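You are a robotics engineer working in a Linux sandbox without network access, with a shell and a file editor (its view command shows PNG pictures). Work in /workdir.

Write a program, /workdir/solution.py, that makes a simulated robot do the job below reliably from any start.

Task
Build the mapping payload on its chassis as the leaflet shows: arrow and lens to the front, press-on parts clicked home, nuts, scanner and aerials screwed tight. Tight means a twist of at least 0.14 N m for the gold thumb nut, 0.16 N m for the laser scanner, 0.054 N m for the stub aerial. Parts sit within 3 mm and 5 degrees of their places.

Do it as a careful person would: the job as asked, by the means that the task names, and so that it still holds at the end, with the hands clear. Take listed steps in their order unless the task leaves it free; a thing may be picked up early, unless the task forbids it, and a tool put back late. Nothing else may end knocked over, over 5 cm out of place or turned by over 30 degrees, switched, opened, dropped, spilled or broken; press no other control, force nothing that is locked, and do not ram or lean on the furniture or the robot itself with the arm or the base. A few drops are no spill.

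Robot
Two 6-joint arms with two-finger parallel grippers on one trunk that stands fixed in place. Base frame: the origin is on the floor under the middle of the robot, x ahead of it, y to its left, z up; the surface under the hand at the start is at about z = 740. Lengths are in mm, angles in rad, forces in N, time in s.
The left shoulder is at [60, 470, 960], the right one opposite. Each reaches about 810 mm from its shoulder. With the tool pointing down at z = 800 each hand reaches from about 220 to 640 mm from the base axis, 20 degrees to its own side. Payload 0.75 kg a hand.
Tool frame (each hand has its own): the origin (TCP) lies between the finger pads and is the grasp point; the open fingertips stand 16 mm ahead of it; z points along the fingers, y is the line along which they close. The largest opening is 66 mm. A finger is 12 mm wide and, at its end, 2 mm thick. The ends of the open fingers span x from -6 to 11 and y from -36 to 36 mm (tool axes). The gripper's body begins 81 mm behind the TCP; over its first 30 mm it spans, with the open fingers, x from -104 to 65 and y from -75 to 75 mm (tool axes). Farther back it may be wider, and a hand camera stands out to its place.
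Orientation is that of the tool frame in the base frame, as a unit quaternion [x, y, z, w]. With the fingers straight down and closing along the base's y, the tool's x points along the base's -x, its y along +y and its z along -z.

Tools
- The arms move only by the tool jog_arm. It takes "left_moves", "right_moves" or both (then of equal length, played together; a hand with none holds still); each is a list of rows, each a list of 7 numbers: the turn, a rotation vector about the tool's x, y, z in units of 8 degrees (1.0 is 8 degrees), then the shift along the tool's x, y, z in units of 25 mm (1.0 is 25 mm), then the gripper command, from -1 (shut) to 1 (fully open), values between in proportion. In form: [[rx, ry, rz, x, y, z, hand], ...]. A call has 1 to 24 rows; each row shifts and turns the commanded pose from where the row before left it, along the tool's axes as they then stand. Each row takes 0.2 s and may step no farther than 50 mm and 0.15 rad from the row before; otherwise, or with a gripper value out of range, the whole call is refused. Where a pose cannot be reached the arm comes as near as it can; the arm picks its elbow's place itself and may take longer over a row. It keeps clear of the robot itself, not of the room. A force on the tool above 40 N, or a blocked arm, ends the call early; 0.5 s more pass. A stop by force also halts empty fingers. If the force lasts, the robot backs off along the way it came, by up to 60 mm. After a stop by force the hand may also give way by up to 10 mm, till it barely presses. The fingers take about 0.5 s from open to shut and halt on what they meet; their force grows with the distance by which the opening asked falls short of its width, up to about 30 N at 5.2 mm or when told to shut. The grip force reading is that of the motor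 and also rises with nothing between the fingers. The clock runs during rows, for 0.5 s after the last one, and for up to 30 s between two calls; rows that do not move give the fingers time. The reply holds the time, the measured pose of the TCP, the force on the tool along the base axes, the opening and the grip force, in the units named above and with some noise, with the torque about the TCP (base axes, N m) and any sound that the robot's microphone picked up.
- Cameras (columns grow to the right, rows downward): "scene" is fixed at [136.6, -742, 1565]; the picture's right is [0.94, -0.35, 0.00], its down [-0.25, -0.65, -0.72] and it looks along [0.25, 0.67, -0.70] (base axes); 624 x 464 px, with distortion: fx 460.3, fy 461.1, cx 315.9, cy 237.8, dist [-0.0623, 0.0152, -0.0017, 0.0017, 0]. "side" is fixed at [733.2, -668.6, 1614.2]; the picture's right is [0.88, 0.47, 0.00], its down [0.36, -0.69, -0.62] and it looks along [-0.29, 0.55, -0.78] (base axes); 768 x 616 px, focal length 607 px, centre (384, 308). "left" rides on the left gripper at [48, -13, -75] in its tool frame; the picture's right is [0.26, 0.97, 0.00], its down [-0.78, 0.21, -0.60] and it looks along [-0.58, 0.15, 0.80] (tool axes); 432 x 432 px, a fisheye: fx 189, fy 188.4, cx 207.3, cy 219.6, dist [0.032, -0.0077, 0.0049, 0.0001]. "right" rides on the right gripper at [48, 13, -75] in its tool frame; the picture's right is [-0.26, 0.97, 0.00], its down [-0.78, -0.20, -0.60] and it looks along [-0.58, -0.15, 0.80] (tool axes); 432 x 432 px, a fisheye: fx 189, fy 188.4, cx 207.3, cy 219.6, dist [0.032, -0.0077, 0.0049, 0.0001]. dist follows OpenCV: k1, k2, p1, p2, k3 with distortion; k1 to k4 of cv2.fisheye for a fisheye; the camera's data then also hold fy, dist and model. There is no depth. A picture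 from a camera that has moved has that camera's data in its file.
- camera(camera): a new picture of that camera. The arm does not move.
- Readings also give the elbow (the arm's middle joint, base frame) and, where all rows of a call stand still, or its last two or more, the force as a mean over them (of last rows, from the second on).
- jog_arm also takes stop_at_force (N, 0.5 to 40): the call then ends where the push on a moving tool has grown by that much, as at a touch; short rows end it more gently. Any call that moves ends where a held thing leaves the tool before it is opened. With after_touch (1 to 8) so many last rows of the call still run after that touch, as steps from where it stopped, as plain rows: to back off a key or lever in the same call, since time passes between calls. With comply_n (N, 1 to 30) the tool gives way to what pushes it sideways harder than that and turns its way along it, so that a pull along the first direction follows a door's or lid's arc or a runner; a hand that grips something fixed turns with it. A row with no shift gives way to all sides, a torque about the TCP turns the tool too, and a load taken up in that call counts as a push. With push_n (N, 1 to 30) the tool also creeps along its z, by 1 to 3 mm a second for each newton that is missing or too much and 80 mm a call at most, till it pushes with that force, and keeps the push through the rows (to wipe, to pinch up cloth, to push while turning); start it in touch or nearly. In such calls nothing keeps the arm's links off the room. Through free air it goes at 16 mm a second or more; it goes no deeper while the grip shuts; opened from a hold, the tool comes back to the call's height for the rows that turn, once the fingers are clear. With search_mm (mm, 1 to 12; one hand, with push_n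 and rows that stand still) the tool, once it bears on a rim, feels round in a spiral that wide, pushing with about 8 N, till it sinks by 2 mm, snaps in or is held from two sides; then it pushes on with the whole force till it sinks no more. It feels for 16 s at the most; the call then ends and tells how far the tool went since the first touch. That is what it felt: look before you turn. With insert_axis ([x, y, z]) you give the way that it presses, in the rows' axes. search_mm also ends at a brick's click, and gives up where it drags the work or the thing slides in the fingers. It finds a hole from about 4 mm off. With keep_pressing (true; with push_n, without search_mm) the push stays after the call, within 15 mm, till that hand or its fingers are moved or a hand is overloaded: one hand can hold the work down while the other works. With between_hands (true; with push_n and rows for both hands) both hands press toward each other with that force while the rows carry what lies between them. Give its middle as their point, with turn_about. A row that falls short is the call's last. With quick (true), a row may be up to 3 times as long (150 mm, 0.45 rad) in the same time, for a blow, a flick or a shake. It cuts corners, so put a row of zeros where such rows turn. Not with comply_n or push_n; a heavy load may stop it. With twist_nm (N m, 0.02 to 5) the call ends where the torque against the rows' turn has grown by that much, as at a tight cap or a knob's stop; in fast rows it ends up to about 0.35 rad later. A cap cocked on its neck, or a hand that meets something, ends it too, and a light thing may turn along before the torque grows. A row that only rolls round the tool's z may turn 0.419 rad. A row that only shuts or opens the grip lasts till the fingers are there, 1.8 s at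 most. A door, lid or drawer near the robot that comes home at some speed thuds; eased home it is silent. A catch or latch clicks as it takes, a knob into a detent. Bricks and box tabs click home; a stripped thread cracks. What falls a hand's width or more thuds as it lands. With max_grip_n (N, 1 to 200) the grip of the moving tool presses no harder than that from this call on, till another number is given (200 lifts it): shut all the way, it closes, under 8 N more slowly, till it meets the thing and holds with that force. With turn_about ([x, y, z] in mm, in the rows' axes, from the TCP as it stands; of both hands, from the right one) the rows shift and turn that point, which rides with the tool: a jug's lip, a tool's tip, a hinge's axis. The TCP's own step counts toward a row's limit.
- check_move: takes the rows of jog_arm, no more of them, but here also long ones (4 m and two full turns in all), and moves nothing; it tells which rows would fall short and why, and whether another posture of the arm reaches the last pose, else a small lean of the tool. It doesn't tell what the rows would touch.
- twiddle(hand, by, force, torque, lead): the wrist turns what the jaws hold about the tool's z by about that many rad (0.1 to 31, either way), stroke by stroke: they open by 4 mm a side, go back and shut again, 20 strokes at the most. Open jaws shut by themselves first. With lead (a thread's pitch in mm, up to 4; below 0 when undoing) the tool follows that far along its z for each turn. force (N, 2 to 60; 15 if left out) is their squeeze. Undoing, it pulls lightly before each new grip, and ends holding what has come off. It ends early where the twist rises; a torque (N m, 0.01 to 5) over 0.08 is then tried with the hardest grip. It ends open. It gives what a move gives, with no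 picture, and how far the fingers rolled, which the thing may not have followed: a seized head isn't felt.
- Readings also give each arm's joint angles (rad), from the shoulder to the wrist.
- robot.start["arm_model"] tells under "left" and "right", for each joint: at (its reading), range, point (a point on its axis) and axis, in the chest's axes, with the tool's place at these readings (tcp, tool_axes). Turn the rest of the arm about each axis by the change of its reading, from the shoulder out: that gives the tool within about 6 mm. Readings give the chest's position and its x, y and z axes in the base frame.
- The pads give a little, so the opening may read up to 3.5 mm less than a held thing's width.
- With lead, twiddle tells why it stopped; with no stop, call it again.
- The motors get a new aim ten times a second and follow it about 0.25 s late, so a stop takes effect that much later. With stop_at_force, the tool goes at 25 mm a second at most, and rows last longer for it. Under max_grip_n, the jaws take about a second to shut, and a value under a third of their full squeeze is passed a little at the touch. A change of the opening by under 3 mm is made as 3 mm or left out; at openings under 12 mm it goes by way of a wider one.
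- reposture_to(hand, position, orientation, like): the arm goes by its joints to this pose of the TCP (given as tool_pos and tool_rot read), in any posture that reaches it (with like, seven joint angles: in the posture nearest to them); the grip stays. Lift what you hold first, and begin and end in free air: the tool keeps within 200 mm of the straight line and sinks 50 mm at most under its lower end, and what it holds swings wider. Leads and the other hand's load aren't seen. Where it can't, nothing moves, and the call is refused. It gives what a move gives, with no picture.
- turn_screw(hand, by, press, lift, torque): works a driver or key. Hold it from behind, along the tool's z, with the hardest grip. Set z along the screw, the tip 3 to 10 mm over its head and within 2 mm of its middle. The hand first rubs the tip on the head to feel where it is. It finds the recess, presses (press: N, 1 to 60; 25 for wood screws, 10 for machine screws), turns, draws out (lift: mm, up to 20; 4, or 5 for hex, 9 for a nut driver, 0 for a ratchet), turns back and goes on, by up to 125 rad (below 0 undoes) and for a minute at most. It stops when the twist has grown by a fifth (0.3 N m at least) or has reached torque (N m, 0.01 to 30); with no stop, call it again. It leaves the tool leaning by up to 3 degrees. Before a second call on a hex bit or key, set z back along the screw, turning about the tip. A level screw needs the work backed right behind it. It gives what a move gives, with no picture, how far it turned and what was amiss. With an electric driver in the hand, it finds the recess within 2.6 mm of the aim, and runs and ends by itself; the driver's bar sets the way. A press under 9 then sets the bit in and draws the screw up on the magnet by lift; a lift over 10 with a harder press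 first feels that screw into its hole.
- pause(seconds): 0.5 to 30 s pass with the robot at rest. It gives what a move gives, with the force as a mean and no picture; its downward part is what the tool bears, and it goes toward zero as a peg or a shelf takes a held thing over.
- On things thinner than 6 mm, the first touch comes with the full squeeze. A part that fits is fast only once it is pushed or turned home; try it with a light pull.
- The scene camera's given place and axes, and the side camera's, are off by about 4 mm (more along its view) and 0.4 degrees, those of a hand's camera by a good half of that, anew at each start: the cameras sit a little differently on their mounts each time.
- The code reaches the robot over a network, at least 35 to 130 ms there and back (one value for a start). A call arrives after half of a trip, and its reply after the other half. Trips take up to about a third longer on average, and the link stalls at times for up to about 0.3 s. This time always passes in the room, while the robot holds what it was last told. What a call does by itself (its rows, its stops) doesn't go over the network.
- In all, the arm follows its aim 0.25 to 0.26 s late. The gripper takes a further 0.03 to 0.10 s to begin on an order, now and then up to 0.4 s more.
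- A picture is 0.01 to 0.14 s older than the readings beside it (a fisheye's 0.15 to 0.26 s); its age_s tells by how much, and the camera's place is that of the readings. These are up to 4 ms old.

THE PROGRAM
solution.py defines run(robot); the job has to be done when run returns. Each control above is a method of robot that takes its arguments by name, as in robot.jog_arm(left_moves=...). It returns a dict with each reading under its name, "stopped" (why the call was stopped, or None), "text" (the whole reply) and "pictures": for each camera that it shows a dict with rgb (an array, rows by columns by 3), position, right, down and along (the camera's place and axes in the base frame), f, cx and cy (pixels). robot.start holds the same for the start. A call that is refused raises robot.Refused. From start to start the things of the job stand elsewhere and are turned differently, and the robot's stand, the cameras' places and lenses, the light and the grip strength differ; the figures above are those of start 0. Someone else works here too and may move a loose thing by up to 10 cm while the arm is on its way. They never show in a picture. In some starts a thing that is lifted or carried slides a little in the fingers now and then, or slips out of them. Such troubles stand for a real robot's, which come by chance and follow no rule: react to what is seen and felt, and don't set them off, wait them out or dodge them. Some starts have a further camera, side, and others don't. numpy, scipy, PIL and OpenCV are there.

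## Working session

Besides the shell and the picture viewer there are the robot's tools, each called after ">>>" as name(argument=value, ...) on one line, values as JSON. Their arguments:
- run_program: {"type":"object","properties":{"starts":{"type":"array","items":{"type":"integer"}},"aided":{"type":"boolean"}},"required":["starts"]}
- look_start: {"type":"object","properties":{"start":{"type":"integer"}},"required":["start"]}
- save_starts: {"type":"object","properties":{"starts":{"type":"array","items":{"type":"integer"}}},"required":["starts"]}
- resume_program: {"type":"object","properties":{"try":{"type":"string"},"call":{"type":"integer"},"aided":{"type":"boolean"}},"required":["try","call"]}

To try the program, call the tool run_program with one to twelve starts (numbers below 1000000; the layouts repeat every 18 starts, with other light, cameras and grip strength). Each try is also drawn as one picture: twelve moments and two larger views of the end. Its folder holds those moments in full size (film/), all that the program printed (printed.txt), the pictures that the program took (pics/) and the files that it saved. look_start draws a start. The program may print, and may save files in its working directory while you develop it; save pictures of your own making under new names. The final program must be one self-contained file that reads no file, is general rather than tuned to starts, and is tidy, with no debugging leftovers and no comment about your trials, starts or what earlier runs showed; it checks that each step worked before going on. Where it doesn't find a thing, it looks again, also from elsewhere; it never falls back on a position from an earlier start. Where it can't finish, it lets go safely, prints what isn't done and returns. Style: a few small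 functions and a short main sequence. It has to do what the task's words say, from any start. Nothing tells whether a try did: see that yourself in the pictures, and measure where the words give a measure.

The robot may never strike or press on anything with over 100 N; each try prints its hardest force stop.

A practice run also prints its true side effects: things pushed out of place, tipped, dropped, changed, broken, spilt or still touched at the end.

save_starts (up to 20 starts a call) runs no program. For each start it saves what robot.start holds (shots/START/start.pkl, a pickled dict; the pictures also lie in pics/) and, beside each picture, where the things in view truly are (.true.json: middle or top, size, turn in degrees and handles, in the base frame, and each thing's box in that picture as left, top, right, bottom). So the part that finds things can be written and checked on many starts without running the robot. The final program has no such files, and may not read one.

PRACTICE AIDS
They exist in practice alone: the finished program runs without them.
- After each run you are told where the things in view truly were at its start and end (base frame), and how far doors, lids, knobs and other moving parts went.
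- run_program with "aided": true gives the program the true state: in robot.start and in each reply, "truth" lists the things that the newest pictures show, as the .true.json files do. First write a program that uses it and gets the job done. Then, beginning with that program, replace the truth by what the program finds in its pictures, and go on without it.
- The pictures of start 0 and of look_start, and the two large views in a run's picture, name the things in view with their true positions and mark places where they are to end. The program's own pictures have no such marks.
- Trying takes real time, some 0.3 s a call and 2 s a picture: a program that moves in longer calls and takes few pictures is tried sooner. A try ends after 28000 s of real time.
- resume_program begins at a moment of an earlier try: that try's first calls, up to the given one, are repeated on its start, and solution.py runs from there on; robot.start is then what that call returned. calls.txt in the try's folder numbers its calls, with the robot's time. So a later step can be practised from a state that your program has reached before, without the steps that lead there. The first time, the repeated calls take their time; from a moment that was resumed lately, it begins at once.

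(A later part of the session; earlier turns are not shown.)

```bash
cd /workdir; cat src/a_geometry.py src/b_parts.py
```

```text
import collections
import functools
import itertools

import cv2
import numpy as np
from scipy.spatial import ConvexHull, cKDTree
from scipy.spatial.transform import Rotation

cv2.setNumThreads(1)

# ----------------------------------------------------------------------------
# Rigid motions: poses are 4 x 4 matrices in mm, small motions are (shift, turn)
# ----------------------------------------------------------------------------

UP = np.array([0.0, 0.0, 1.0])
TABLE_Z = 740.0


def shift(x=0.0, y=0.0, z=0.0):
    pose = np.eye(4)
    pose[:3, 3] = x, y, z
    return pose


def turn(axis, degrees):
    i, j = {"x": (1, 2), "y": (2, 0), "z": (0, 1)}[axis]
    pose = np.eye(4)
    pose[i, i] = pose[j, j] = np.cos(np.radians(degrees))
    pose[j, i] = np.sin(np.radians(degrees))
    pose[i, j] = -pose[j, i]
    return pose


def inverse(pose):
    out = np.eye(4)
    out[:3, :3] = pose[:3, :3].T
    out[:3, 3] = -pose[:3, 3] @ pose[:3, :3]
    return out


def carry(pose, points):
    return np.asarray(points) @ pose[:3, :3].T + pose[:3, 3]


def motion(step):
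    pose = shift(*step[:3])
    pose[:3, :3] = cv2.Rodrigues(np.array(step[3:], float))[0]
    return pose


def nudged(pose, step):
    """The pose shifted, and turned about its own origin, along the base axes."""
    out = motion(step)
    out[:3, :3] = out[:3, :3] @ pose[:3, :3]
    out[:3, 3] += pose[:3, 3]
    return out


def difference(start, end):
    """The step that nudges start into end."""
    spin = Rotation.from_matrix(end[:3, :3] @ start[:3, :3].T).as_rotvec()
    return np.r_[end[:3, 3] - start[:3, 3], spin]


def norm(vectors):
    return np.linalg.norm(vectors, axis=-1)


def unit(vectors):
    return vectors / (norm(vectors)[..., None] + 1e-12)


def heading(vector):
    return np.degrees(np.arctan2(vector[1], vector[0]))


def wrapped(degrees, period=360.0):
    return (degrees + period / 2) % period - period / 2


# ----------------------------------------------------------------------------
# Shapes: every thing is a union of convex solids
# ----------------------------------------------------------------------------

class Solid:
    """The convex hull of some points, with a paint (red, green, blue, gloss)."""

    def __init__(self, points, paint):
        self.points, self.paint = np.array(points, float), np.array(paint, float)
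        hull = ConvexHull(self.points)
        _, first, face = np.unique(hull.equations.round(4) + 0.0, axis=0, return_index=True, return_inverse=True)
        self.planes = hull.equations[first]
        i, k = np.nonzero(face[:, None] < face[hull.neighbors])
        self.edges = np.stack([hull.simplices[i, (k + 1) % 3], hull.simplices[i, (k + 2) % 3]], 1)
        self.sides = hull.equations[np.stack([i, hull.neighbors[i, k]], 1), :3]
        self.centre = (self.points.min(0) + self.points.max(0)) / 2
        self.radius = norm(self.points - self.centre).max()

    def at(self, pose):
        return Solid(carry(pose, self.points), self.paint)


def span(size):
    return size if isinstance(size, tuple) else (-size / 2, size / 2)


def box(x, y, z, paint):
    """Each measure is a (from, to) pair, or a length about zero."""
    return Solid(list(itertools.product(span(x), span(y), span(z))), paint)


def ring(radius, count, x=0.0, y=0.0):
    angles = np.arange(count) * 2 * np.pi / count
    return np.c_[x + radius * np.cos(angles), y + radius * np.sin(angles)]


def lathe(profile, paint, x=0.0, y=0.0, count=20):
    """A solid of revolution about z from (radius, height) pairs."""
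    return Solid([(*p, z) for radius, z in profile for p in ring(radius, count, x, y)], paint)


def rod(diameter, z, paint, x=0.0, y=0.0, count=16):
    return lathe([(diameter / 2, z[0]), (diameter / 2, z[1])], paint, x, y, count)


def ball(diameter, z, paint):
    angles = np.radians(np.arange(-80, 81, 20))
    return lathe([(0.503 * diameter * np.cos(a), z + 0.503 * diameter * np.sin(a)) for a in angles], paint)


def mark(outline, z, paint):
    """A flat convex figure printed on a level face."""
    return Solid([(*p, z + 0.05) for p in outline] + [(*np.mean(outline, 0), z - 0.5)], paint)


def oblong(x, y):
    return list(itertools.product(span(x), span(y)))


class Shape:
    def __init__(self, *groups):
        self.solids = [s for group in groups for s in (group if isinstance(group, list) else [group])]
        self.points = np.vstack([s.points for s in self.solids])
        starts = np.cumsum([0] + [len(s.points) for s in self.solids])
        self.edges = np.vstack([s.edges + start for s, start in zip(self.solids, starts)])
        self.sides = np.vstack([s.sides for s in self.solids])
        self.owner = np.concatenate([[i] * len(s.edges) for i, s in enumerate(self.solids)])
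        self.sharp = (self.sides[:, 0] * self.sides[:, 1]).sum(1) < 0.77
        self.centres = np.array([s.centre for s in self.solids])
        self.radii = np.array([s.radius for s in self.solids])
        self.paints = np.array([s.paint for s in self.solids])
        self.low, self.high = self.points.min(0), self.points.max(0)
        self.centre = (self.low + self.high) / 2
        self.radius = norm(self.points - self.centre).max()

    def distance(self, points):
        """About how far each point lies outside the shape; below zero inside."""
        found = np.full(len(points), 50.0)
        near = norm(points[:, None] - self.centres) < self.radii + 15
        for i in np.flatnonzero(near.any(0)):
            planes = self.solids[i].planes
            found[near[:, i]] = np.minimum(found[near[:, i]], (points[near[:, i]] @ planes[:, :3].T + planes[:, 3]).max(1))
        return found

    def skin(self):
        """Points a few mm apart along the edges."""
        a, b = self.points[self.edges[:, 0]], self.points[self.edges[:, 1]]
        points = np.vstack([np.linspace(p, q, int(norm(p - q) / 3) + 2) for p, q in zip(a, b)])
        outermost = np.argsort(-norm(points - self.centre))
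        return points[outermost[np.unique((points[outermost] / 2.5).round(), axis=0, return_index=True)[1]]]

    def cast(self, eye, rays):
        """For each ray from eye: the distance to the first face, its solid and its normal."""
        depth, solid, normal = np.full(len(rays), np.inf), np.full(len(rays), -1), np.zeros((len(rays), 3))
        offsets = self.centres - eye
        reach = (offsets ** 2).sum(1) - self.radii ** 2
        passes = rays @ offsets.T > np.where(reach > 0, np.sqrt(np.abs(reach)), -np.inf)
        for i in np.flatnonzero(passes.any(0)):
            chosen, planes = np.flatnonzero(passes[:, i]), self.solids[i].planes
            rate = rays[chosen] @ planes[:, :3].T + 1e-12
            cross = -(planes[:, :3] @ eye + planes[:, 3]) / rate
            entries = np.where(rate < 0, cross, -np.inf)
            face, entry = entries.argmax(1), entries.max(1)
            hit = (entry > 0) & (entry < np.where(rate > 0, cross, np.inf).min(1)) & (entry < depth[chosen])
            chosen = chosen[hit]
            depth[chosen], solid[chosen], normal[chosen] = entry[hit], i, planes[face[hit], :3]
        return depth, solid, normal

    def outline(self, eye, spacing):
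        """Points on the creases and rims that face eye, spacing rad apart: their edges and places on them."""
        a, b = self.points[self.edges[:, 0]], self.points[self.edges[:, 1]]
        facing = np.einsum("ijk,ik->ij", self.sides, eye - a) > 0
        shown = np.flatnonzero((facing[:, 0] != facing[:, 1]) | (facing[:, 0] & self.sharp))
        lengths = norm(unit(a[shown] - eye) - unit(b[shown] - eye)) / spacing
        ends = np.cumsum(lengths)
        ticks = np.arange(0.5, ends[-1])
        index = np.searchsorted(ends, ticks)
        return shown[index], (ends[index] - ticks) / lengths[index]


# ----------------------------------------------------------------------------
# The things of the job. A part's frame lies in the middle of its underside and
# is square to the chassis once the part is built in; the front is -x.
# ----------------------------------------------------------------------------

TABLE, ANYTHING = (150, 185, 160, 0.2), (120, 120, 120, 1.0)
GREY, STEEL, BLACK, HOLE = (112, 115, 110, 0.35), (150, 152, 150, 0.6), (42, 45, 42, 0.4), (25, 25, 22, 0.5)
WHITE, GOLD, YELLOW, BEIGE = (215, 222, 210, 0.2), (150, 130, 55, 0.45), (190, 165, 80, 0.3), (200, 200, 165, 0.25)
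RED, WINE, ORANGE, WOOD = (165, 50, 46, 0.3), (105, 24, 22, 0.5), (205, 120, 75, 0.25), (125, 108, 68, 0.25)
BLUE, NAVY, LAMINATE, SLATE = (52, 88, 165, 0.25), (55, 68, 80, 0.3), (48, 72, 55, 0.4), (80, 84, 81, 0.35)

PLATE_Z = 26.0
DAMPER_PINS = [(x, y) for y in (96, -96) for x in (19, -19)]
POSTS = [(-56, 112, 34), (-56, -112, 62)]
AERIAL_STUDS = [(58, 62), (58, -62)]
DECK_STUDS = (56, -56)


def pocket(x, y, size, lengths, z, wall, paint):
    """Four walls round an opening of the given size."""
    sides = [box((size[0] / 2, size[0] / 2 + wall), lengths[1], z, paint).at(turn("z", a)) for a in (0, 180)]
    ends = [box(lengths[0], (size[1] / 2, size[1] / 2 + wall), z, paint).at(turn("z", a)) for a in (0, 180)]
    return [solid.at(shift(x, y)) for solid in sides + ends]


def chassis_shape():
    fittings = (
        [rod(4.4, (0, 5), STEEL, x, y, 10) for x, y in DAMPER_PINS]
        + [rod(d, z, GOLD, x, y, 12) for x, y in AERIAL_STUDS for d, z in ((11.7, (0, 3.7)), (6, (3.7, 11)))]
        + [rod(7.5, (0, height), BLACK, x, y, 12) for x, y, height in POSTS]
        + [rod(3, (height, height + 4.5), STEEL, x, y, 8) for x, y, height in POSTS]
        + pocket(-54, 0, (12.8, 34.8), (12.8, 34.8), (0, 11.7), 3.1, RED)
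        + [box((-68, 69), 243.4, (-1.8, 0), GREY)])
    return Shape([solid.at(shift(z=PLATE_Z)) for solid in fittings], box((-80, 79), 269.4, (0, 8), STEEL))


def deck_shape():
    return Shape(
        box(58, 212, (0, 3), STEEL), [rod(4.6, (3, 61.6), STEEL, 0, y, 10) for y in DECK_STUDS],
        pocket(0, 0, (46, 71.2), (31.8, 21), (3, 7.6), 2.8, BLACK), mark(oblong((14, 19), 50), 3, YELLOW),
        pocket(0, 79, (23, 20.8), (17.9, 16.5), (3, 7.5), 2.5, ORANGE),
        pocket(0, -78, (25, 23), (19.8, 17.9), (3, 7.5), 2.5, WHITE),
        [mark(ring(3.9, 12, x, y), 3, ANYTHING) for x, y in DAMPER_PINS])


def board_shape():
    return Shape(
        box(45, 70, (0, 6.4), LAMINATE), box(23.8, 23.8, (6.4, 9.3), WHITE),
        [box(28, (y - 5, y + 5), (6.4, 9.3), BLACK) for y in (26, -26)], [rod(3.1, (9.3, 16), STEEL, 0, y, 8) for y in (26, -26)],
        [mark(oblong((x - 2, x + 2), (y - 3, y + 3)), 7.7, BEIGE) for x in (18, -18) for y in (-30, -10, 10, 30)])


def sink_shape():
    tabs = [box((20.4, 22.8), (y - 3, y + 3), (2.4, 17.3), WINE).at(turn("z", a)) for y in (15, -15) for a in (0, 90, 180, 270)]
    return Shape(box(45.6, 62, (0, 2.4), WINE), box(39.3, 39.5, (2.4, 13.3), WINE), tabs,
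                 [mark(ring(2.2, 10, 0, y), 2.4, ANYTHING) for y in (26, -26)])


def camera_shape():
    forward = shift(-12, 0, 18) @ turn("y", -90)
    return Shape(box(23.6, 21, (0, 29.6), WHITE), [rod(d, z, BLACK).at(forward) for d, z in ((17, (0, 9)), (18.3, (9, 16.1)))])


def sensor_shape():
    arrow = [mark([(-8.4, 0), (0.2, 6), (0.2, -6)], 19.5, WHITE), mark(oblong((0.2, 7.4), 4.4), 19.5, WHITE)]
    return Shape(box(21.5, 19.6, (0, 19.5), ORANGE), arrow)


def bridge_shape():
    return Shape(box(47.8, 132, (42.2, 45.5), NAVY), rod(9.4, (45.5, 53), STEEL),
                 [rod(14.3, (0, 42.2), NAVY, 0, y) for y in DECK_STUDS], [mark(ring(2.9, 10, 0, y), 45.5, HOLE) for y in DECK_STUDS])


SHAPES = {
    "chassis": chassis_shape(), "deck": deck_shape(), "board": board_shape(), "heat sink": sink_shape(),
    "camera": camera_shape(), "motion sensor": sensor_shape(), "bridge": bridge_shape(),
    "damper": Shape(rod(13.4, (0, 3.2), BLUE), ball(16, 8, BLUE), rod(13.4, (12.7, 16), BLUE), rod(6.5, (16, 21.2), BLUE, count=12),
                    mark(ring(2.5, 10), 0, HOLE).at(turn("x", 180))),
    "fan": Shape(box(39.6, 39.6, (0, 9.8), BLACK), mark(ring(6.8, 16), 10.3, WHITE)),
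    "nut": Shape(rod(20, (3.1, 12.3), GOLD, count=24), rod(11, (0, 3.1), GOLD), mark(ring(2.6, 10), 12.3, HOLE)),
    "scanner": Shape(rod(56, (0, 18.3), STEEL, count=36), rod(51.4, (18.3, 41.4), HOLE, count=36),
                     lathe([(27.4, 41.4), (27.4, 48.1), (24.9, 51)], SLATE, count=36)),
    "marker": Shape(ball(16, 13, (190, 195, 185, 0.25)), rod(9, (0, 6), BLACK)),
    "drive": Shape(box(11, 33.6, (0, 43.7), RED), mark(oblong((21.3, 36.7), 27.5), 5.5, WHITE).at(turn("y", -90))),
    "aerial": Shape(rod(13.5, (0, 9.2), GOLD, count=12), lathe([(6.65, 9.2), (6.65, 38.6), (5.2, 41)], BLACK, count=12),
                    lathe([(5.2, 41), (4.15, 75.4), (2.6, 77)], BLACK, count=12)),
}

# The turn about z after which a part looks the same again; 0 for round ones.
SYMMETRY = {"damper": 0, "nut": 0, "scanner": 0, "marker": 0, "aerial": 0, "fan": 90, "board": 180, "heat sink": 180, "bridge": 180}

# Parts that come lying on their side: their pose over a spot of the table.
LYING = {
    "damper": shift(-8, 0, 8) @ turn("y", 90),
    "camera": shift(0, -15, 11) @ turn("x", -90),
    "drive": shift(-22, 0, 6) @ turn("y", 90),
}

# The hand, in its tool frame.
TIP = np.array([4.0, 0.0, 16.0])
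MOUNT = {side: shift(47.65, 12.6 * sign, -74.65) for side, sign in (("left", -1), ("right", 1))}
MOUNT["left"][:3, :3] = Rotation.from_matrix([[0.2562, -0.7755, -0.577], [0.9666, 0.2055, 0.153], [0, -0.597, 0.8023]]).as_matrix()
MOUNT["right"][:3, :3] = MOUNT["left"][:3, :3] * [[-1, 1, 1], [1, -1, -1], [-1, 1, 1]]


def finger_piece(outline, y):
    """A piece of a finger from its outline in x and z; the finger tapers toward its tip."""
    return Solid([(x, np.sign(y) * (abs(y) + np.interp(z, (-55, -38.2, 16), face)), z) for x, z in outline
                  for face in ((6.7, 5, -0.34), (24.4, 22.4, 0.8))], BLACK)


@functools.lru_cache(None)
def fingers_shape(gap):
    """The fingers as a camera sees them."""
    knuckle = [(21.9 + 6.9 * np.cos(a), -50.3 + 6.9 * np.sin(a)) for a in np.radians(np.arange(-90, 46, 22.5))]
    outlines = [
        [(-0.4, 16), (9.2, 16), (2.2, 1.2), (-11, -38.2), (-20.6, -38.2)],
        [(-11, -38.2), (-20.6, -38.2), (-26.9, -55.2), (-16.7, -55.2)],
        [(-0.4, 16), (9.2, 16), (20.2, -38.2), (10, -38.2), (2.2, 1.2)],
        [(20.2, -38.2), (10, -38.2), (14.2, -46.2)] + knuckle,
        oblong((-17.3, 22.1), (-79.6, -55.2))]
    return Shape([finger_piece(outline, y) for outline in outlines for y in (gap / 2 + 1e-3, -gap / 2 - 1e-3)],
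                 box((-25, 17.4), 150, (-98, -76.2), BLACK))


@functools.lru_cache(None)
def hand_shape(side, gap):
    """All the room that a hand takes up."""
    outlines = [[(-1, 16), (9.5, 16), (20.5, -38.2), (-21, -38.2)], [(20.5, -38.2), (-21, -38.2), (30, -50), (-28, -55), (25, -76), (-20, -76)]]
    camera = [(20, -84), (20, -98), (38, -76), (56, -68), (68, -82), (52, -97)]
    bracket = [(-104, -97), (-112, -124), (-70, -142), (-30, -132), (-30, -110)]
    return Shape([finger_piece(outline, y) for outline in outlines for y in (gap / 2 + 1e-3, -gap / 2 - 1e-3)],
                 box((-24, 24), 152, (-100, -74), BLACK), rod(80, (-225, -128), BLACK, count=8),
                 Solid([(x, MOUNT[side][1, 3] + y, z) for x, z in camera for y in (-12, 12)], BLACK),
                 Solid([(x, y, z) for x, z in bracket for y in (-23, 23)], BLACK))
```

```bash
cd /workdir; cat src/c_camera.py src/d_arm.py
```

```text
# ----------------------------------------------------------------------------
# Pictures, and how the edges of known shapes are found in them
# ----------------------------------------------------------------------------

class Picture:
    def __init__(self, data):
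        self.pose = shift(*data["position"])
        self.pose[:3, :3] = Rotation.from_matrix(np.c_[data["right"], data["down"], data["along"]]).as_matrix()
        self.focal = np.array([data["f"], data.get("fy", data["f"])], float)
        self.middle = np.array([data["cx"], data["cy"]], float)
        self.dist = np.array(data.get("dist", [0] * 5), float)
        self.fisheye = data.get("model") == "fisheye"
        self.rgb = self.balanced(np.asarray(data["rgb"], np.float32))
        self.smooth = cv2.GaussianBlur(self.rgb, (0, 0), 0.6)

    def slopes(self):
        """The colour steps of broad edges, to the right and downward."""
        return np.gradient(5.5 * cv2.GaussianBlur(self.rgb, (0, 0), 2), axis=(1, 0))

    @staticmethod
    def balanced(rgb):
        """The picture scaled so that the table has its usual green."""
        coarse = cv2.resize(rgb, None, fx=0.25, fy=0.25, interpolation=cv2.INTER_AREA).reshape(-1, 3)
        coarse = coarse[coarse[:, 1] > 50]
        green = (2 * coarse[:, 1] - coarse[:, 0] - coarse[:, 2]) / coarse[:, 1] if len(coarse) else np.zeros(0)
        if len(green) < 50 or np.percentile(green, 97) < 0.08:
            return rgb
        table = np.median(coarse[green > 0.7 * np.percentile(green, 97)], 0)
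        return rgb * (np.array(TABLE[:3]) / table).astype(np.float32)

    def project(self, points):
        """Pixels of points given in the base frame."""
        x, y, z = np.moveaxis((points - self.pose[:3, 3]) @ self.pose[:3, :3], -1, 0)
        if self.fisheye:
            radius = np.hypot(x, y) + 1e-9
            angle = np.arctan2(radius, z)
            scale = angle * np.polyval([*self.dist[::-1], 1], angle ** 2) / radius
            return np.stack([x * scale, y * scale], -1) * self.focal + self.middle
        z = np.maximum(z, 0.5 * np.hypot(x, y) + 1e-6)
        return self.distorted(x / z, y / z) * self.focal + self.middle

    def distorted(self, x, y):
        k1, k2, p1, p2, k3 = self.dist
        r2 = x * x + y * y
        gain = np.polyval([k3, k2, k1, 1], r2)
        return np.stack([x * gain + 2 * p1 * x * y + p2 * (r2 + 2 * x * x),
                         y * gain + 2 * p2 * x * y + p1 * (r2 + 2 * y * y)], -1)

    def rays(self, pixels):
        """Unit directions of pixels in the base frame."""
        seen = (np.asarray(pixels, float) - self.middle) / self.focal
        if self.fisheye:
            radius = angle = norm(seen) + 1e-9
            for _ in range(6):
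                angle = radius / np.polyval([*self.dist[::-1], 1], angle ** 2)
            local = np.concatenate([seen * (np.sin(angle) / radius)[..., None], np.cos(angle)[..., None]], -1)
        else:
            ideal = seen.copy()
            for _ in range(6):
                ideal += seen - self.distorted(ideal[..., 0], ideal[..., 1])
            local = unit(np.concatenate([ideal, np.ones_like(ideal[..., :1])], -1))
        return local @ self.pose[:3, :3].T

    def shows(self, pixels, margin=3):
        size = np.array(self.rgb.shape[1::-1]) - 1
        inside = ((pixels > margin) & (pixels < size - margin)).all(-1)
        return inside & (norm(pixels - self.middle) < 216 - margin) if self.fisheye else inside

    def colours(self, pixels, image=None):
        """Colours at pixels given as an array of rows by columns by 2."""
        image = self.smooth if image is None else image
        return cv2.remap(image, pixels.astype(np.float32), None, cv2.INTER_LINEAR, borderMode=cv2.BORDER_REPLICATE)


def cast(scene, eye, rays):
    """What rays meet among (shape, pose) pairs: distance, index in scene (-1: table), solid, normal, paint."""
    depth, thing, solid = np.full(len(rays), np.inf), np.full(len(rays), -1), np.full(len(rays), -1)
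    normal, paint = np.tile(UP, (len(rays), 1)), np.tile(np.array(TABLE, float), (len(rays), 1))
    spot = eye + rays * ((TABLE_Z - eye[2]) / np.minimum(rays[:, 2:], -1e-3))
    paint[(spot[:, 0] > 900) | (spot[:, 0] < 170) | (np.abs(spot[:, 1]) > 640)] = ANYTHING
    for i, (shape, pose) in enumerate(scene):
        offset = carry(pose, shape.centre) - eye
        reach = offset @ offset - shape.radius ** 2
        chosen = np.flatnonzero(rays @ offset > (np.sqrt(reach) if reach > 0 else -np.inf))
        if len(chosen):
            found, index, face = shape.cast(carry(inverse(pose), eye), rays[chosen] @ pose[:3, :3])
            hit = found < depth[chosen]
            chosen = chosen[hit]
            depth[chosen], thing[chosen], solid[chosen] = found[hit], i, index[hit]
            normal[chosen], paint[chosen] = face[hit] @ pose[:3, :3].T, shape.paints[index[hit]]
    return depth, thing, solid, normal, paint


def lit(paint, normal):
    """The colour that a paint takes on a face under light from above."""
    return paint[..., :3] * (0.68 + 0.32 * normal[..., 2:])


class Edges:
    """The edges that one thing of a scene should show in a picture."""

    def __init__(self, picture, scene, index, most=350):
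        shape, pose = scene[index]
        self.picture, eye, pixel = picture, picture.pose[:3, 3], 1 / picture.focal[0]
        edge, along = shape.outline(carry(inverse(pose), eye), 1.5 * pixel)
        a, b = shape.points[shape.edges[edge, 0]], shape.points[shape.edges[edge, 1]]
        self.edge, self.along, self.points, self.tangents = edge, along, a + (b - a) * along[:, None], unit(b - a)
        self.keep(picture.shows(picture.project(carry(pose, self.points))))
        self.keep(thinned(len(self.points), 3 * most))
        sight = carry(pose, self.points) - eye
        across = unit(np.cross(self.tangents @ pose[:3, :3].T, sight)) * 0.35 * pixel
        rays = unit(np.vstack([unit(sight) + across, unit(sight) - across]))
        depth, thing, solid, normal, paint = (x.reshape(2, -1, *x.shape[1:]) for x in cast(scene, eye, rays))
        slack = 2 + 4 * pixel * norm(sight)
        own = (thing == index) & (solid == shape.owner[self.edge]) & (np.abs(depth - norm(sight)) < slack)
        alike = (paint[0] == paint[1]).all(1) & ((normal[0] * normal[1]).sum(1) > 0.85)
        self.sides = lit(paint, normal).swapaxes(0, 1)
        self.gloss = paint[..., 3].T * np.where(thing >= 0, 1.3 - 0.3 * normal[..., 2], 1).T
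        self.keep(own.any(0) & (depth > norm(sight) - slack).all(0) & ~alike)
        self.keep(thinned(len(self.points), most))

    def keep(self, chosen):
        for name, value in vars(self).items():
            if isinstance(value, np.ndarray):
                setattr(self, name, value[chosen])

    def placed(self, pose):
        """Base points, pixels, normals in the picture, and pixels across the edge for each mm of shift."""
        points, eye = carry(pose, self.points), self.picture.pose[:3, 3]
        tangents = self.tangents @ pose[:3, :3].T
        across = unit(np.cross(tangents, points - eye))
        pixels, ahead, aside = self.picture.project(points + 0.1 * np.stack([0 * across, tangents, across]))
        normals = unit((ahead - pixels)[:, ::-1] * [1, -1])
        gain = ((aside - pixels) * normals).sum(1, keepdims=True) * 10
        return points, pixels, normals * np.sign(gain), across * np.abs(gain)

    def likeness(self, steps):
        """How well colour steps (points by anything by 3) suit the paints on the two sides, from 0 to 1."""
        spread = self.sides * self.gloss[..., None]
        expected = self.sides[:, 0] - self.sides[:, 1]
        floor = 6 + 0.1 * norm(expected) + 60 * (self.gloss.max(1) >= 1)
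        metric = np.linalg.inv(spread.swapaxes(1, 2) @ spread + floor[:, None, None] ** 2 * np.eye(3))
        pull = metric @ expected[..., None]
        square, mixed = ((steps @ metric) * steps).sum(-1), (steps @ pull)[..., 0]
        scale = np.clip(mixed / (square + 1e-9), 0.8, 2.5)
        misfit = scale ** 2 * square - 2 * scale * mixed + (expected * pull[..., 0]).sum(1, keepdims=True)
        power = (steps ** 2).sum(-1)
        return power / (power + 20 ** 2) / (1 + misfit / 5) ** 2

    def search(self, pixels, normals, reach):
        """Up to four edges of the picture near each point: their offsets in pixels and their likeness."""
        offsets = np.arange(-reach - 1, reach + 1.1, 0.5)
        line = pixels[:, None] + offsets[:, None] * normals[:, None]
        aside = 0.8 * normals[:, None, ::-1] * [1, -1]
        profile = sum(self.picture.colours(line + k * aside) for k in (-1, 0, 1)) / 3
        steps = 3 * (profile[:, 2:] - profile[:, :-2])
        size = norm(steps)
        before, here, after = size[:, :-2], size[:, 1:-1], size[:, 2:]
        weight = self.likeness(steps[:, 1:-1]) * ((here > before) & (here >= after))
        place = offsets[2:-2] + 0.25 * (after - before) / np.maximum(2 * here - before - after, 1e-3)
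        best = np.argsort(-weight / (1 + (offsets[2:-2] / reach) ** 2), 1)[:, :4]
        weight = np.take_along_axis(weight, best, 1)
        return np.where(weight > 0, np.take_along_axis(place, best, 1), 0), weight


def thinned(count, most):
    return np.linspace(0, count - 1, min(count, most)).astype(int)


def matched(places, weights, expected, width):
    """The likeliest offset of each edge point and the trust in it, given a spread of width pixels."""
    odds = weights * np.exp(-0.5 * ((places - expected[:, None]) / width) ** 2)
    total = odds.sum(1)
    return (odds * places).sum(1) / (total + 1e-12), total / (total + 0.25)


# ----------------------------------------------------------------------------
# The arms: six joints each, counted the same way on both sides
# ----------------------------------------------------------------------------

SHOULDER = {"left": np.array([60.0, 470.0, 960.0]), "right": np.array([60.0, -470.0, 960.0])}
UPPER_ARM, FOREARM, HAND = np.array([59.5, 0.0, 300.0]), 300.0, 199.8
LINKS = [(0, 0, 0), (0, 0, 0), UPPER_ARM, (0, 0, FOREARM), (0, 0, 0), (0, 0, 0)]
AXES = "zyyzyz"
MASSES = [(1, 0.79, (20, 0, 206)), (2, 0.73, (0, 0, 187)), (5, 0.87, (-9, 0, 105))]
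LOWEST = np.array([-2.0, -1.2, 0.47, -2.4, 0.2, -2.9])
HIGHEST = np.array([2.0, 1.17, 2.9, 2.4, 2.0, 2.9])
STIFFNESS = np.array([43.0, 265.0, 227.0, 10.4, 37.0, 10.4])


def frames(side, joints):
    """The frames of the six joints, then that of the tool."""
    out = [shift(*SHOULDER[side])]
    for link, axis, angle in zip(LINKS, AXES, np.degrees(joints)):
        out.append(out[-1] @ shift(*link) @ turn(axis, angle))
    return out[1:] + [out[-1] @ shift(z=HAND)]


def tool_pose(side, joints):
    return frames(side, joints)[-1]


def jacobian(side, joints, point):
    """The shift of a point on the tool, and its turn, for each joint's turn."""
    chain = frames(side, joints)
    axes = np.array([frame[:3, "xyz".index(axis)] for frame, axis in zip(chain, AXES)])
    return np.c_[np.cross(axes, point - np.array(chain)[:6, :3, 3]), axes].T


def weight_torques(side, joints):
    chain = frames(side, joints)
    return sum(-9.81e-3 * mass * jacobian(side, joints, carry(chain[link], centre))[2] * (np.arange(6) <= link)
               for link, mass, centre in MASSES)


def solve(side, poses):
    """The joints, elbow up, for any number of tool poses; the arm is straight where it falls short."""
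    x, y, z = np.moveaxis(poses[..., :3, 3] - HAND * poses[..., :3, 2] - SHOULDER[side], -1, 0)
    upper, crook = norm(UPPER_ARM), np.arctan2(UPPER_ARM[0], UPPER_ARM[2])
    bend = np.arccos(np.clip((x * x + y * y + z * z - upper ** 2 - FOREARM ** 2) / (2 * upper * FOREARM), -1, 1))
    waist = np.arctan2(y, x)
    rise = np.arctan2(np.hypot(x, y), z) - np.arctan2(FOREARM * np.sin(bend), upper + FOREARM * np.cos(bend))
    forearm = Rotation.from_euler("ZY", np.stack([waist, rise + bend], -1).reshape(-1, 2)).as_matrix()
    wrist = forearm.reshape(*x.shape, 3, 3).swapaxes(-1, -2) @ poses[..., :3, :3]
    return np.stack([waist, rise - crook, bend + crook, np.arctan2(wrist[..., 1, 2], wrist[..., 0, 2]),
                     np.arccos(np.clip(wrist[..., 2, 2], -1, 1)), np.arctan2(wrist[..., 2, 1], -wrist[..., 2, 0])], -1)


def leeway(joints):
    """How far the joints are from the nearest limit."""
    return np.minimum(joints - LOWEST, HIGHEST - joints).min(-1)


class Arm:
    """An arm as its motors read it. Its soft joints trail their aim; the lag is learnt and aimed off."""

    def __init__(self, robot, side):
        self.robot, self.side = robot, side
        self.read(robot.start)
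        self.aim, self.opening = self.joints.copy(), 66.0
        self.goal, self.way = self.joints.copy(), np.zeros(6)
        self.lag = np.c_[np.zeros(6), [0.002, 0.017, 0.006, 0.003, 0.005, 0.002]]
        self.lag_doubt = np.tile(np.diag([0.01, 0.003]) ** 2, (6, 1, 1))

    def read(self, reply):
        sign = 1 if self.side == "right" else -1
        steps = np.delete(reply[f"{self.side}_joint angles"], 2) * [sign, 1, 1, sign, 1, sign]
        tool = tool_pose(self.side, steps)
        slope = jacobian(self.side, steps, tool[:3, 3])[:3]
        miss = np.array(reply[f"{self.side}_tool_pos"]) - tool[:3, 3]
        self.joints = steps + slope.T @ np.linalg.solve(slope @ slope.T + 150 ** 2 * np.eye(3), miss)
        self.gap = reply[f"{self.side}_finger_gap"]
        self.force = np.array(reply.get(f"{self.side}_mean force", reply[f"{self.side}_force"]))
        self.torque = np.array(reply[f"{self.side}_ft_torque"])
        self.reply = reply

    def send(self, aims, **options):
        """Aims the joints at each of aims in turn, a row each or more where the step is long."""
        rows, pose = [], tool_pose(self.side, self.aim)
        for aim in aims:
            whole = difference(pose, tool_pose(self.side, aim))
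            count = int(max(norm(whole[:3]) / 42, norm(whole[3:]) / 0.13, np.abs(aim - self.aim).max() / 0.2)) + 1
            for joints in np.linspace(self.aim, aim, count + 1)[1:]:
                onward = tool_pose(self.side, joints)
                step = difference(np.eye(4), inverse(pose) @ onward)
                rows.append([*(step[3:] / np.radians(8)).tolist(), *(step[:3] / 25).tolist(), float(self.opening / 33 - 1)])
                pose = onward
            self.aim = np.array(aim)
        clicked = False
        for first in range(0, len(rows), 24):
            self.read(self.robot.jog_arm(**{f"{self.side}_moves": rows[first:first + 24]}, **options))
            clicked |= "click" in self.reply["text"]
            if self.reply["stopped"]:
                break
        return clicked

    def aimed(self, joints, way):
        """The aim that brings the joints to rest there, each coming the given way."""
        return joints - self.lag[:, 0] + self.lag[:, 1] * way

    def follow(self, path, pace=0.1, rest=1):
        """Leads the joints through free air along path, easing in and out, and learns from where they stop."""
        path = np.array([self.joints, *path])
        lengths = np.r_[0, np.cumsum(np.abs(np.diff(path, axis=0) * [1.5, 1.5, 1.2, 0.7, 0.8, 0.6]).max(1) + 1e-9)]
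        marks = lengths[-1] * (1 - np.cos(np.linspace(0, np.pi, int(lengths[-1] / pace) + 3))) / 2
        points = np.stack([np.interp(marks, lengths, column) for column in path.T], 1)
        aims = []
        for before, point in zip(points, points[1:]):
            self.way = np.where(np.abs(point - before) > 1e-4, np.sign(point - before), self.way)
            aims.append(self.aimed(point, self.way))
        self.send(aims + aims[-1:] * rest)
        self.goal = path[-1]
        self.learn(path[0], lengths[-1])

    def learn(self, start, travel):
        """Updates each joint's middle lag and its friction from where it came to rest."""
        for j, way in enumerate(self.way):
            doubt, slope = self.lag_doubt[j], np.array([1, -way])
            doubt += np.diag([0.006, 0.002]) ** 2 * min(travel + 0.03, 1.0)
            miss = self.joints[j] - self.aim[j] - self.lag[j] @ slope
            if abs(self.joints[j] - start[j]) > 0.001:
                gain = doubt @ slope / (slope @ doubt @ slope + 0.002 ** 2)
                self.lag[j] += gain * miss
                doubt -= np.outer(gain, slope @ doubt)

    def grip(self, opening, **options):
        self.opening = float(np.clip(opening, 0, 66))
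        self.send([self.aim] * 2, **options)
```

```bash
cd /workdir; cat src/e_world.py src/g_plan.py
```

```text
# ----------------------------------------------------------------------------
# What the robot believes: one Kalman filter over the arms' errors and all poses
# ----------------------------------------------------------------------------

OFFSETS, GIVE, STRAY, CAMERA = slice(0, 6), slice(6, 12), slice(12, 18), slice(18, 24)
STRAY_SPREAD = np.array([0.001, 0.0012, 0.0015, 0.003, 0.003, 0.003])
ARM_SPREAD = np.r_[[0.015, 0.015, 0.02, 0.04, 0.035, 0.04], [0, 0.001, 0.002, 0.008, 0.008, 0], STRAY_SPREAD, [2.2] * 3, [0.004] * 3]
CHANCE = np.random.default_rng(1).normal(size=(1500, 6))


def spread(across, height, tilt, yaw):
    """The covariance of a pose from its errors in mm and degrees."""
    return np.diag([across, across, height, *np.radians([tilt, tilt, yaw])]) ** 2


def both(rotation):
    return np.kron(np.eye(2), rotation[:3, :3])


def lever(arm):
    """Carries a small motion from one point of a body to another, arm away."""
    out = np.eye(6)
    out[:3, 3:] = np.cross(np.eye(3), arm).T
    return out


class Thing:
    """Something on the table, or in a hand; then its place is kept in the tool frame."""

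    def __init__(self, kind, shape, pose, slot):
        self.kind, self.shape, self.place, self.slot = kind, shape, pose, slot
        self.holder, self.built, self.lost = None, False, False

    @property
    def pose(self):
        return self.holder.pose @ self.place if self.holder else self.place

    @property
    def centre(self):
        return carry(self.pose, self.shape.centre)


class Hand(Arm):
    """An arm with what the pictures have shown of its errors."""

    def __init__(self, robot, side, slot):
        super().__init__(robot, side)
        self.slot, self.errors, self.seen_at, self.load = slot, np.zeros(24), self.joints.copy(), None

    def error(self, joints):
        return self.errors[OFFSETS] + self.errors[GIVE] * weight_torques(self.side, joints) + self.errors[STRAY]

    def read(self, reply):
        super().read(reply)
        self.known = None

    @property
    def true_joints(self):
        return self.joints + self.error(self.joints)

    @property
    def pose(self):
        if self.known is None:
            self.known = tool_pose(self.side, self.true_joints)
        return self.known

    def joints_for(self, pose):
        joints = solve(self.side, pose)
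        return joints - self.error(joints)


def located(picture, scene, index, doubt):
    """Fits a thing of the scene to the picture within its doubt: pose, quality, and the weighted edge equations."""
    shape, guess = scene[index]
    edges = Edges(picture, scene, index, 120)
    if len(edges.points) < 10:
        return None
    points, _, normals, gain = edges.placed(guess)
    slope = np.c_[gain, np.cross(points - guess[:3, 3], gain)]
    blur = np.sqrt(((slope @ doubt) * slope).sum(1).mean())
    starts = [guess]
    if blur > 2:
        steps = CHANCE[:int(min(40 * blur ** 2, 1500))] @ np.linalg.cholesky(doubt).T
        moved = points[:, None] + steps[:, :3] + np.cross(steps[:, 3:], (points - guess[:3, 3])[:, None])
        pixels = picture.project(moved)
        rises = sum(picture.colours(pixels, image) * normals[:, None, k:k + 1] for k, image in enumerate(picture.slopes))
        starts += [nudged(guess, steps[k]) for k in np.argsort(-edges.likeness(rises).mean(0))[:3]]
    fits = [settled(picture, scene, index, start, doubt, blur > 1) for start in starts]
    return max(fits, key=lambda fit: fit[1])


def settled(picture, scene, index, pose, doubt, wide):
    shape, guess = scene[index]
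    pull, scene = np.linalg.inv(doubt), list(scene)
    for reach, widths in [(6, (3, 2, 1.4)), (3, (1.4, 1, 0.7)), (2, (0.7, 0.6))][0 if wide else 1:]:
        scene[index] = shape, pose
        edges = Edges(picture, scene, index, int(np.clip(6 * shape.radius, 150, 450)))
        if len(edges.points) < 10:
            return pose, 0.0, None, None
        points, pixels, normals, gain = edges.placed(pose)
        places, weights = edges.search(pixels, normals, reach)
        slope, step = np.c_[gain, np.cross(points - pose[:3, 3], gain)], np.zeros(6)
        for width in np.repeat(widths, 2):
            offsets, trust = matched(places, weights, slope @ step, width)
            weight = trust / (width ** 2 + (0.25 * norm(gain)) ** 2) / 3
            firm = (slope.T * weight) @ slope
            step = np.linalg.solve(firm + pull, (slope.T * weight) @ offsets + pull @ difference(pose, guess))
        pose = nudged(pose, step)
    return pose, trust.mean(), firm, (slope.T * weight) @ (offsets - slope @ step)


class World:
    def __init__(self, robot):
        self.robot, self.things = robot, []
        self.hands = [Hand(robot, side, slice(24 * i, 24 * i + 24)) for i, side in enumerate(SHOULDER)]
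        self.doubt = np.diag(np.tile(ARM_SPREAD, 2) ** 2 + 1e-14)

    def add(self, kind, pose, doubt, shape=None):
        size = len(self.doubt)
        thing = Thing(kind, shape or SHAPES[kind], pose, slice(size, size + 6))
        self.doubt = np.pad(self.doubt, (0, 6))
        self.things.append(thing)
        self.reset(thing, pose, doubt)
        return thing

    def reset(self, thing, pose, doubt, holder=None):
        """Starts anew with a thing at this pose in the base frame, on its own or held."""
        frame = inverse(holder.pose) if holder else np.eye(4)
        thing.place, thing.holder, thing.lost = frame @ pose, holder, False
        self.doubt[thing.slot], self.doubt[:, thing.slot] = 0, 0
        self.doubt[thing.slot, thing.slot] = both(frame) @ doubt @ both(frame).T

    def loosen(self, thing, doubt):
        frame = both(inverse(thing.holder.pose)) if thing.holder else np.eye(6)
        self.doubt[thing.slot, thing.slot] += frame @ doubt @ frame.T

    def hand_slope(self, hand, point):
        """How a point that rides on a hand moves with the filter's state."""
        slope = np.zeros((6, len(self.doubt)))
        joints = jacobian(hand.side, hand.true_joints, point)
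        slope[:, hand.slot][:, :18] = np.c_[joints, joints * weight_torques(hand.side, hand.joints), joints]
        return slope

    def thing_slope(self, thing):
        slope = self.hand_slope(thing.holder, thing.pose[:3, 3]) if thing.holder else np.zeros((6, len(self.doubt)))
        slope[:, thing.slot] = both(thing.holder.pose) if thing.holder else np.eye(6)
        return slope

    def camera_slope(self, hand, point):
        slope = self.hand_slope(hand, point)
        slope[:, hand.slot][:, CAMERA] = lever(point - self.camera_pose(hand)[:3, 3]) @ both(hand.pose)
        return slope

    @staticmethod
    def camera_pose(hand):
        return hand.pose @ nudged(MOUNT[hand.side], hand.errors[CAMERA])

    def forget_stray(self):
        """The play in the joints is drawn anew as they move."""
        for hand in self.hands:
            kept = np.exp(-np.abs(hand.joints - hand.seen_at).max() / 0.3 - 0.01)
            slots = np.arange(len(self.doubt))[hand.slot][STRAY]
            self.doubt[slots] *= kept
            self.doubt[:, slots] *= kept
            self.doubt[slots, slots] += (1 - kept ** 2) * STRAY_SPREAD ** 2
            hand.errors[STRAY] *= kept
            hand.seen_at, hand.known = hand.joints.copy(), None

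    def shoot(self, hand, data=None):
        data = data or self.robot.camera(camera=hand.side)["pictures"][hand.side]
        picture = Picture(data)
        hand.joints = solve(hand.side, picture.pose @ inverse(MOUNT[hand.side]))
        self.forget_stray()
        picture.hand, picture.pose = hand, self.camera_pose(hand)
        return picture

    def scene(self, hand):
        """The things that are known, then the looking hand's fingers, then the other hand."""
        other = self.hands[hand is self.hands[0]]
        return ([(thing.shape, thing.pose) for thing in self.things if not thing.lost]
                + [(fingers_shape(round(hand.gap * 2) / 2), hand.pose), (hand_shape(other.side, round(other.gap)), other.pose)])

    def fit(self, picture, thing, least=0.3):
        """Finds a thing (None: the fingers) near where it is believed to be, and learns from it. Returns the quality."""
        hand, scene = picture.hand, self.scene(picture.hand)
        picture.pose = self.camera_pose(hand)
        index = [t for t in self.things if not t.lost].index(thing) if thing else len(scene) - 2
        shape, pose = scene[index]
        slope = (self.thing_slope(thing) if thing else self.hand_slope(hand, pose[:3, 3])) - self.camera_slope(hand, pose[:3, 3])
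        sight = carry(pose, shape.centre) - picture.pose[:3, 3]
        floor = spread(0.12, 0.12, 9 / shape.radius, 7 / shape.radius)
        floor[:3, :3] += np.outer(sight, sight) * ((0.1 + 0.001 * norm(sight)) / shape.radius) ** 2
        found = located(picture, scene, index, slope @ self.doubt @ slope.T + floor)
        if found is None or found[1] < least:
            return found[1] if found else None
        fitted, quality, firm, rest = found
        sizes, axes = np.linalg.eigh(firm + 1e-6 * np.eye(6))
        root = (axes * np.sqrt(sizes)).T
        self.update(root @ slope, root @ difference(pose, fitted) + axes.T @ rest / np.sqrt(sizes), np.eye(6) + root @ floor @ root.T)
        return quality

    def update(self, slope, miss, noise):
        """A Kalman step; a measure far from what was expected counts for less."""
        expected = slope @ self.doubt @ slope.T
        self.surprise = miss @ np.linalg.solve(expected + noise, miss)
        gain = np.linalg.solve(expected + noise * max(1, self.surprise / 12), slope @ self.doubt).T
        change = gain @ miss
        self.doubt -= gain @ slope @ self.doubt
        self.doubt = (self.doubt + self.doubt.T) / 2
        for hand in self.hands:
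            hand.errors += change[hand.slot]
            hand.known = None
        for thing in self.things:
            thing.place = nudged(thing.place, change[thing.slot])


# ----------------------------------------------------------------------------
# Planning: which arm takes a part, by which grip, and by way of which spots
# ----------------------------------------------------------------------------

Grip = collections.namedtuple("Grip", "pose width cost")
Hold = collections.namedtuple("Hold", "hand grip part")
DOWN = turn("y", 180)


def grips(spot, width, azimuths, floor=None, inset=4.5, most=55, cost=0.0):
    """Grips on a spot of a part, closing along y turned by each azimuth, leaning by up to most degrees.

    The fingertips go inset beyond the spot or, given a floor, down to that height on the part."""
    out = []
    for azimuth, lean in itertools.product(azimuths, range(-most, most + 1, 5)):
        sine, cosine = abs(np.sin(np.radians(lean))), np.cos(np.radians(lean))
        depth = inset if floor is None else (spot[2] - floor - 5 * sine) / cosine
        out.append(Grip(shift(*spot) @ turn("z", azimuth) @ turn("y", lean) @ DOWN @ shift(*(depth * UP - TIP)), width, cost))
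    return out


ALONG_X, ALONG_Y = (90, 270), (0, 180)
GRIPS = {
    "damper": grips((0, 0, 8), 16, [0], inset=4.5, most=135),
    "deck": [g for y in (0, 15, -15, 30, -30) for g in grips((0, y, 2.5), 58, ALONG_X, floor=0.5, cost=abs(y) / 30)],
    "board": [g for y in (0, 18, -18, 25, -25) for g in grips((0, y, 4), 45, ALONG_X, floor=1.0, cost=abs(y) / 30)],
    "heat sink": grips((0, 0, 10), 40, ALONG_X, floor=4) + grips((0, 0, 10), 40, ALONG_Y, floor=4),
    "fan": grips((0, 0, 6), 40, [0], floor=1.5),
    "motion sensor": grips((0, 0, 13), 22, ALONG_X, floor=7) + grips((0, 0, 13), 20, ALONG_Y, floor=7),
    "camera": grips((0, 0, 20), 22, ALONG_Y, floor=13) + grips((-8.2, 0, 18), 40.4, ALONG_X, most=135, cost=0.3),
    "bridge": [g for y in (0, 15, -15, 30, -30) for g in grips((0, y, 44), 48, ALONG_X, inset=4, cost=abs(y) / 30)],
    "nut": grips((0, 0, 8), 20, [0], floor=2.5),
    "scanner": grips((0, 0, 45), 56, [0], inset=5),
    "marker": grips((0, 0, 13), 16, [0]),
    "drive": [g for z in (28, 35) for g in grips((-1.5, 0, z), 34, ALONG_Y, inset=4, most=135)] + grips((0, 0, 35), 12, ALONG_X),
    "aerial": grips((0, 0, 32), 13.5, [0]),
}


def variants(kind):
    period = SYMMETRY.get(kind, 360) or 15
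    return np.array([turn("z", angle) for angle in range(0, 360, period)])


class Field:
    """A shape's distances on a grid, to look many points up at once."""

    def __init__(self, shape, step):
        self.low, self.step = (shape.low - 12).astype(np.float32), step
        xs, ys, zs = (np.arange(a, b + 12, step) for a, b in zip(self.low, shape.high))
        plane = np.stack(np.meshgrid(0, ys, zs, indexing="ij"), -1).reshape(-1, 3)
        self.values = np.array([shape.distance(plane + [x, 0, 0]).reshape(len(ys), -1) for x in xs], np.float32)

    def __call__(self, points):
        cells = ((points - self.low) / self.step + 0.5).astype(np.int16).clip(0, np.array(self.values.shape, np.int16) - 1)
        return self.values[cells[..., 0], cells[..., 1], cells[..., 2]]


@functools.lru_cache(None)
def hand_fields():
    solids = hand_shape("right", 0).solids
    return Field(Shape(solids[0:4:2]), 1.0), Field(Shape(solids[4:]), 3.0)


def room(side, tools, gaps, points):
    """How near the hand comes to any of the points, for each tool pose and opening."""
    finger, body = hand_fields()
    found = np.full(len(tools), 12.0)
    for first in range(0, len(tools) * (len(points) > 0), 64):
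        some = slice(first, first + 64)
        local = (points - tools[some, None, :3, 3]).astype(np.float32) @ tools[some, :3, :3].astype(np.float32)
        local[..., 1] *= 1 if side == "right" else -1
        found[some] = body(local).min(1) - 3
        local[..., 1] = np.abs(local[..., 1]) - gaps[some, None] / 2
        found[some] = np.minimum(found[some], finger(local).min(1))
    return found


def above_table(side, tools, gaps):
    """How far the fingertips, and the rest of the hand, stay above the table."""
    heights = tools[:, 2, :3] @ hand_shape(side, 0).points.T + tools[:, 2, 3:]
    fingers = hand_shape(side, 0).points[:, 2] > -60
    return (heights[:, fingers].min(1) - np.abs(tools[:, 2, 1]) * gaps / 2 - TABLE_Z), heights[:, ~fingers].min(1) - TABLE_Z


def obstacles(world, near, but=(), reach=230):
    """Points on all that stands about a spot, the nearest closest together."""
    points = np.vstack([carry(t.pose, t.shape.skin) for t in world.things if t not in but and not t.lost and not t.holder])
    away = norm((points - near)[:, :2])
    points, away = points[away < reach], away[away < reach]
    cells = np.c_[away < 55, (points / np.where(away < 55, 2.0, 6.0)[:, None]).round()]
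    return points[np.unique(cells, axis=0, return_index=True)[1]]


def strain(hand, tools):
    """The cost of tool poses to the arm: infinite out of reach, high when stretched or leaning far."""
    joints = solve(hand.side, tools) - hand.errors[OFFSETS]
    lean = np.arccos(np.clip(-tools[..., 2, 2], -1, 1))
    return np.where(leeway(joints) > 0, 0.6 * lean ** 2 + 1.2 * np.exp(-leeway(joints) / 0.15), np.inf)


@functools.lru_cache(None)
def grip_table(kind):
    """The grips of a kind that keep clear of the part itself: the list, and its poses, widths and costs."""
    poses, widths, _ = (np.array(column) for column in zip(*GRIPS[kind]))
    clear = np.minimum(*(room(side, poses, widths + 6, SHAPES[kind].skin) for side in SHOULDER)) > 1
    kept = list(itertools.compress(GRIPS[kind], clear))
    return kept, *(np.array(column) for column in zip(*kept))


class Station:
    """A pose of a part, with the cost of holding it there for each arm and grip."""

    def __init__(self, world, thing, pose, slack, checked=True):
        self.world, self.thing, self.pose, self.checked = world, thing, pose, False
        self.grips, poses, widths, _ = grip_table(thing.kind)
        self.parts = pose @ variants(thing.kind)
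        self.tools = (self.parts[:, None] @ poses).reshape(-1, 4, 4)
        self.gaps = np.tile(np.minimum(widths + slack, 66), len(self.parts))
        self.each = np.full((2, len(self.tools)), np.inf)
        for costs, hand in zip(self.each, world.hands):
            tips, body = above_table(hand.side, self.tools, self.gaps)
            free = (tips > 0.2) & (body > 3) & (self.tools[:, 2, 2] < -0.4)
            if free.any():
                costs[free] = strain(hand, self.tools[free]) + np.exp(-(body[free] - 3) / 5)
        if checked:
            self.check()

    @property
    def cost(self):
        return self.each.reshape(2, len(self.parts), -1).min(1)

    def check(self):
        """Adds what it costs to come near other things."""
        points = obstacles(self.world, carry(self.pose, self.thing.shape.centre), [self.thing])
        for costs, hand in zip(self.each, self.world.hands):
            free = np.isfinite(costs)
            left = room(hand.side, self.tools[free], self.gaps[free], points)
            costs[free] += np.where(left > 0.4, 3 * np.exp(-left / 2.5), np.inf)
        self.checked = True

    def hold(self, arm, grip):
        variant = self.each[arm].reshape(len(self.parts), -1)[:, grip].argmin()
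        return Hold(self.world.hands[arm], self.grips[grip], self.parts[variant])


def free_spots(world, thing):
    """A few open spots of the table: good for the left arm, for the right one, and for both."""
    spots = np.array(list(itertools.product(range(240, 601, 20), range(-440, 441, 20))), float)
    points = obstacles(world, np.zeros(3), [thing], np.inf)
    tree = cKDTree(points[:, :2])
    size = np.sort(thing.shape.high - thing.shape.low)[1] / 2
    opening = np.minimum(tree.query(spots)[0] - size, 110)
    misses = [np.abs(norm(spots - shoulder[:2]) - 450) for shoulder in SHOULDER.values()]
    chosen = []
    for miss in (np.maximum(*misses), *misses):
        score = np.where(opening > 18, opening - 0.7 * miss, -np.inf)
        for _ in range(3):
            for spot in chosen:
                score[norm(spots - spot) < 55] = -np.inf
            if np.isfinite(score.max()):
                chosen.append(spots[score.argmax()])
    return chosen, points


def rests(world, thing):
    """Stations on open spots of the table, where the part can be put down and taken anew."""
    spots, points = free_spots(world, thing)
    period = SYMMETRY.get(thing.kind, 360)
    ways = [turn("z", yaw) for yaw in range(0, period or 1, 30)]
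    if thing.kind in LYING and thing.pose[2, 2] < 0.7:
        ways += [turn("z", yaw) @ LYING[thing.kind] for yaw in range(0, 360, 30)]
    out = []
    for spot, way in itertools.product(spots, ways):
        pose = shift(*spot, TABLE_Z) @ way
        local = carry(inverse(pose), points)
        if not ((local > thing.shape.low - 14) & (local < thing.shape.high + 14)).all(1).any():
            out.append(Station(world, thing, pose, 14, checked=False))
    return out


def plan(world, thing, goal, start=None, regrip=3.0):
    """The first leg of the cheapest way to the goal: cost, how to take the part, how to set it down, and whether that is the goal."""
    start = start or Station(world, thing, thing.pose, 14)
    extra = grip_table(thing.kind)[3]
    total = start.cost + extra + goal.cost
    best = np.unravel_index(total.argmin(), total.shape)
    direct = total[best], start.hold(*best), goal.hold(*best), True
    stations = rests(world, thing) if total[best] > regrip + 1 else []
    while stations:
        costs = np.array([station.cost for station in stations])
        layers, onward = [goal.cost], []
        for _ in range(2):
            onward.append((costs + extra + layers[-1]).min((1, 2)) + regrip)
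            layers.append((costs + onward[-1][:, None, None]).min(0))
        totals = np.array([start.cost + extra + layer for layer in layers])
        depth, arm, grip = np.unravel_index(totals.argmin(), totals.shape)
        if depth == 0:
            break
        way, held = [], (arm, grip)
        for k in range(depth - 1, -1, -1):
            way.append((costs[:, held[0], held[1]] + onward[k]).argmin())
            held = np.unravel_index((costs[way[-1]] + extra + layers[k]).argmin(), extra.shape[:0] + costs.shape[1:])
        unchecked = [stations[i] for i in way if not stations[i].checked]
        if not unchecked:
            return totals.min(), start.hold(arm, grip), stations[way[0]].hold(arm, grip), False
        unchecked[0].check()
    return direct
```

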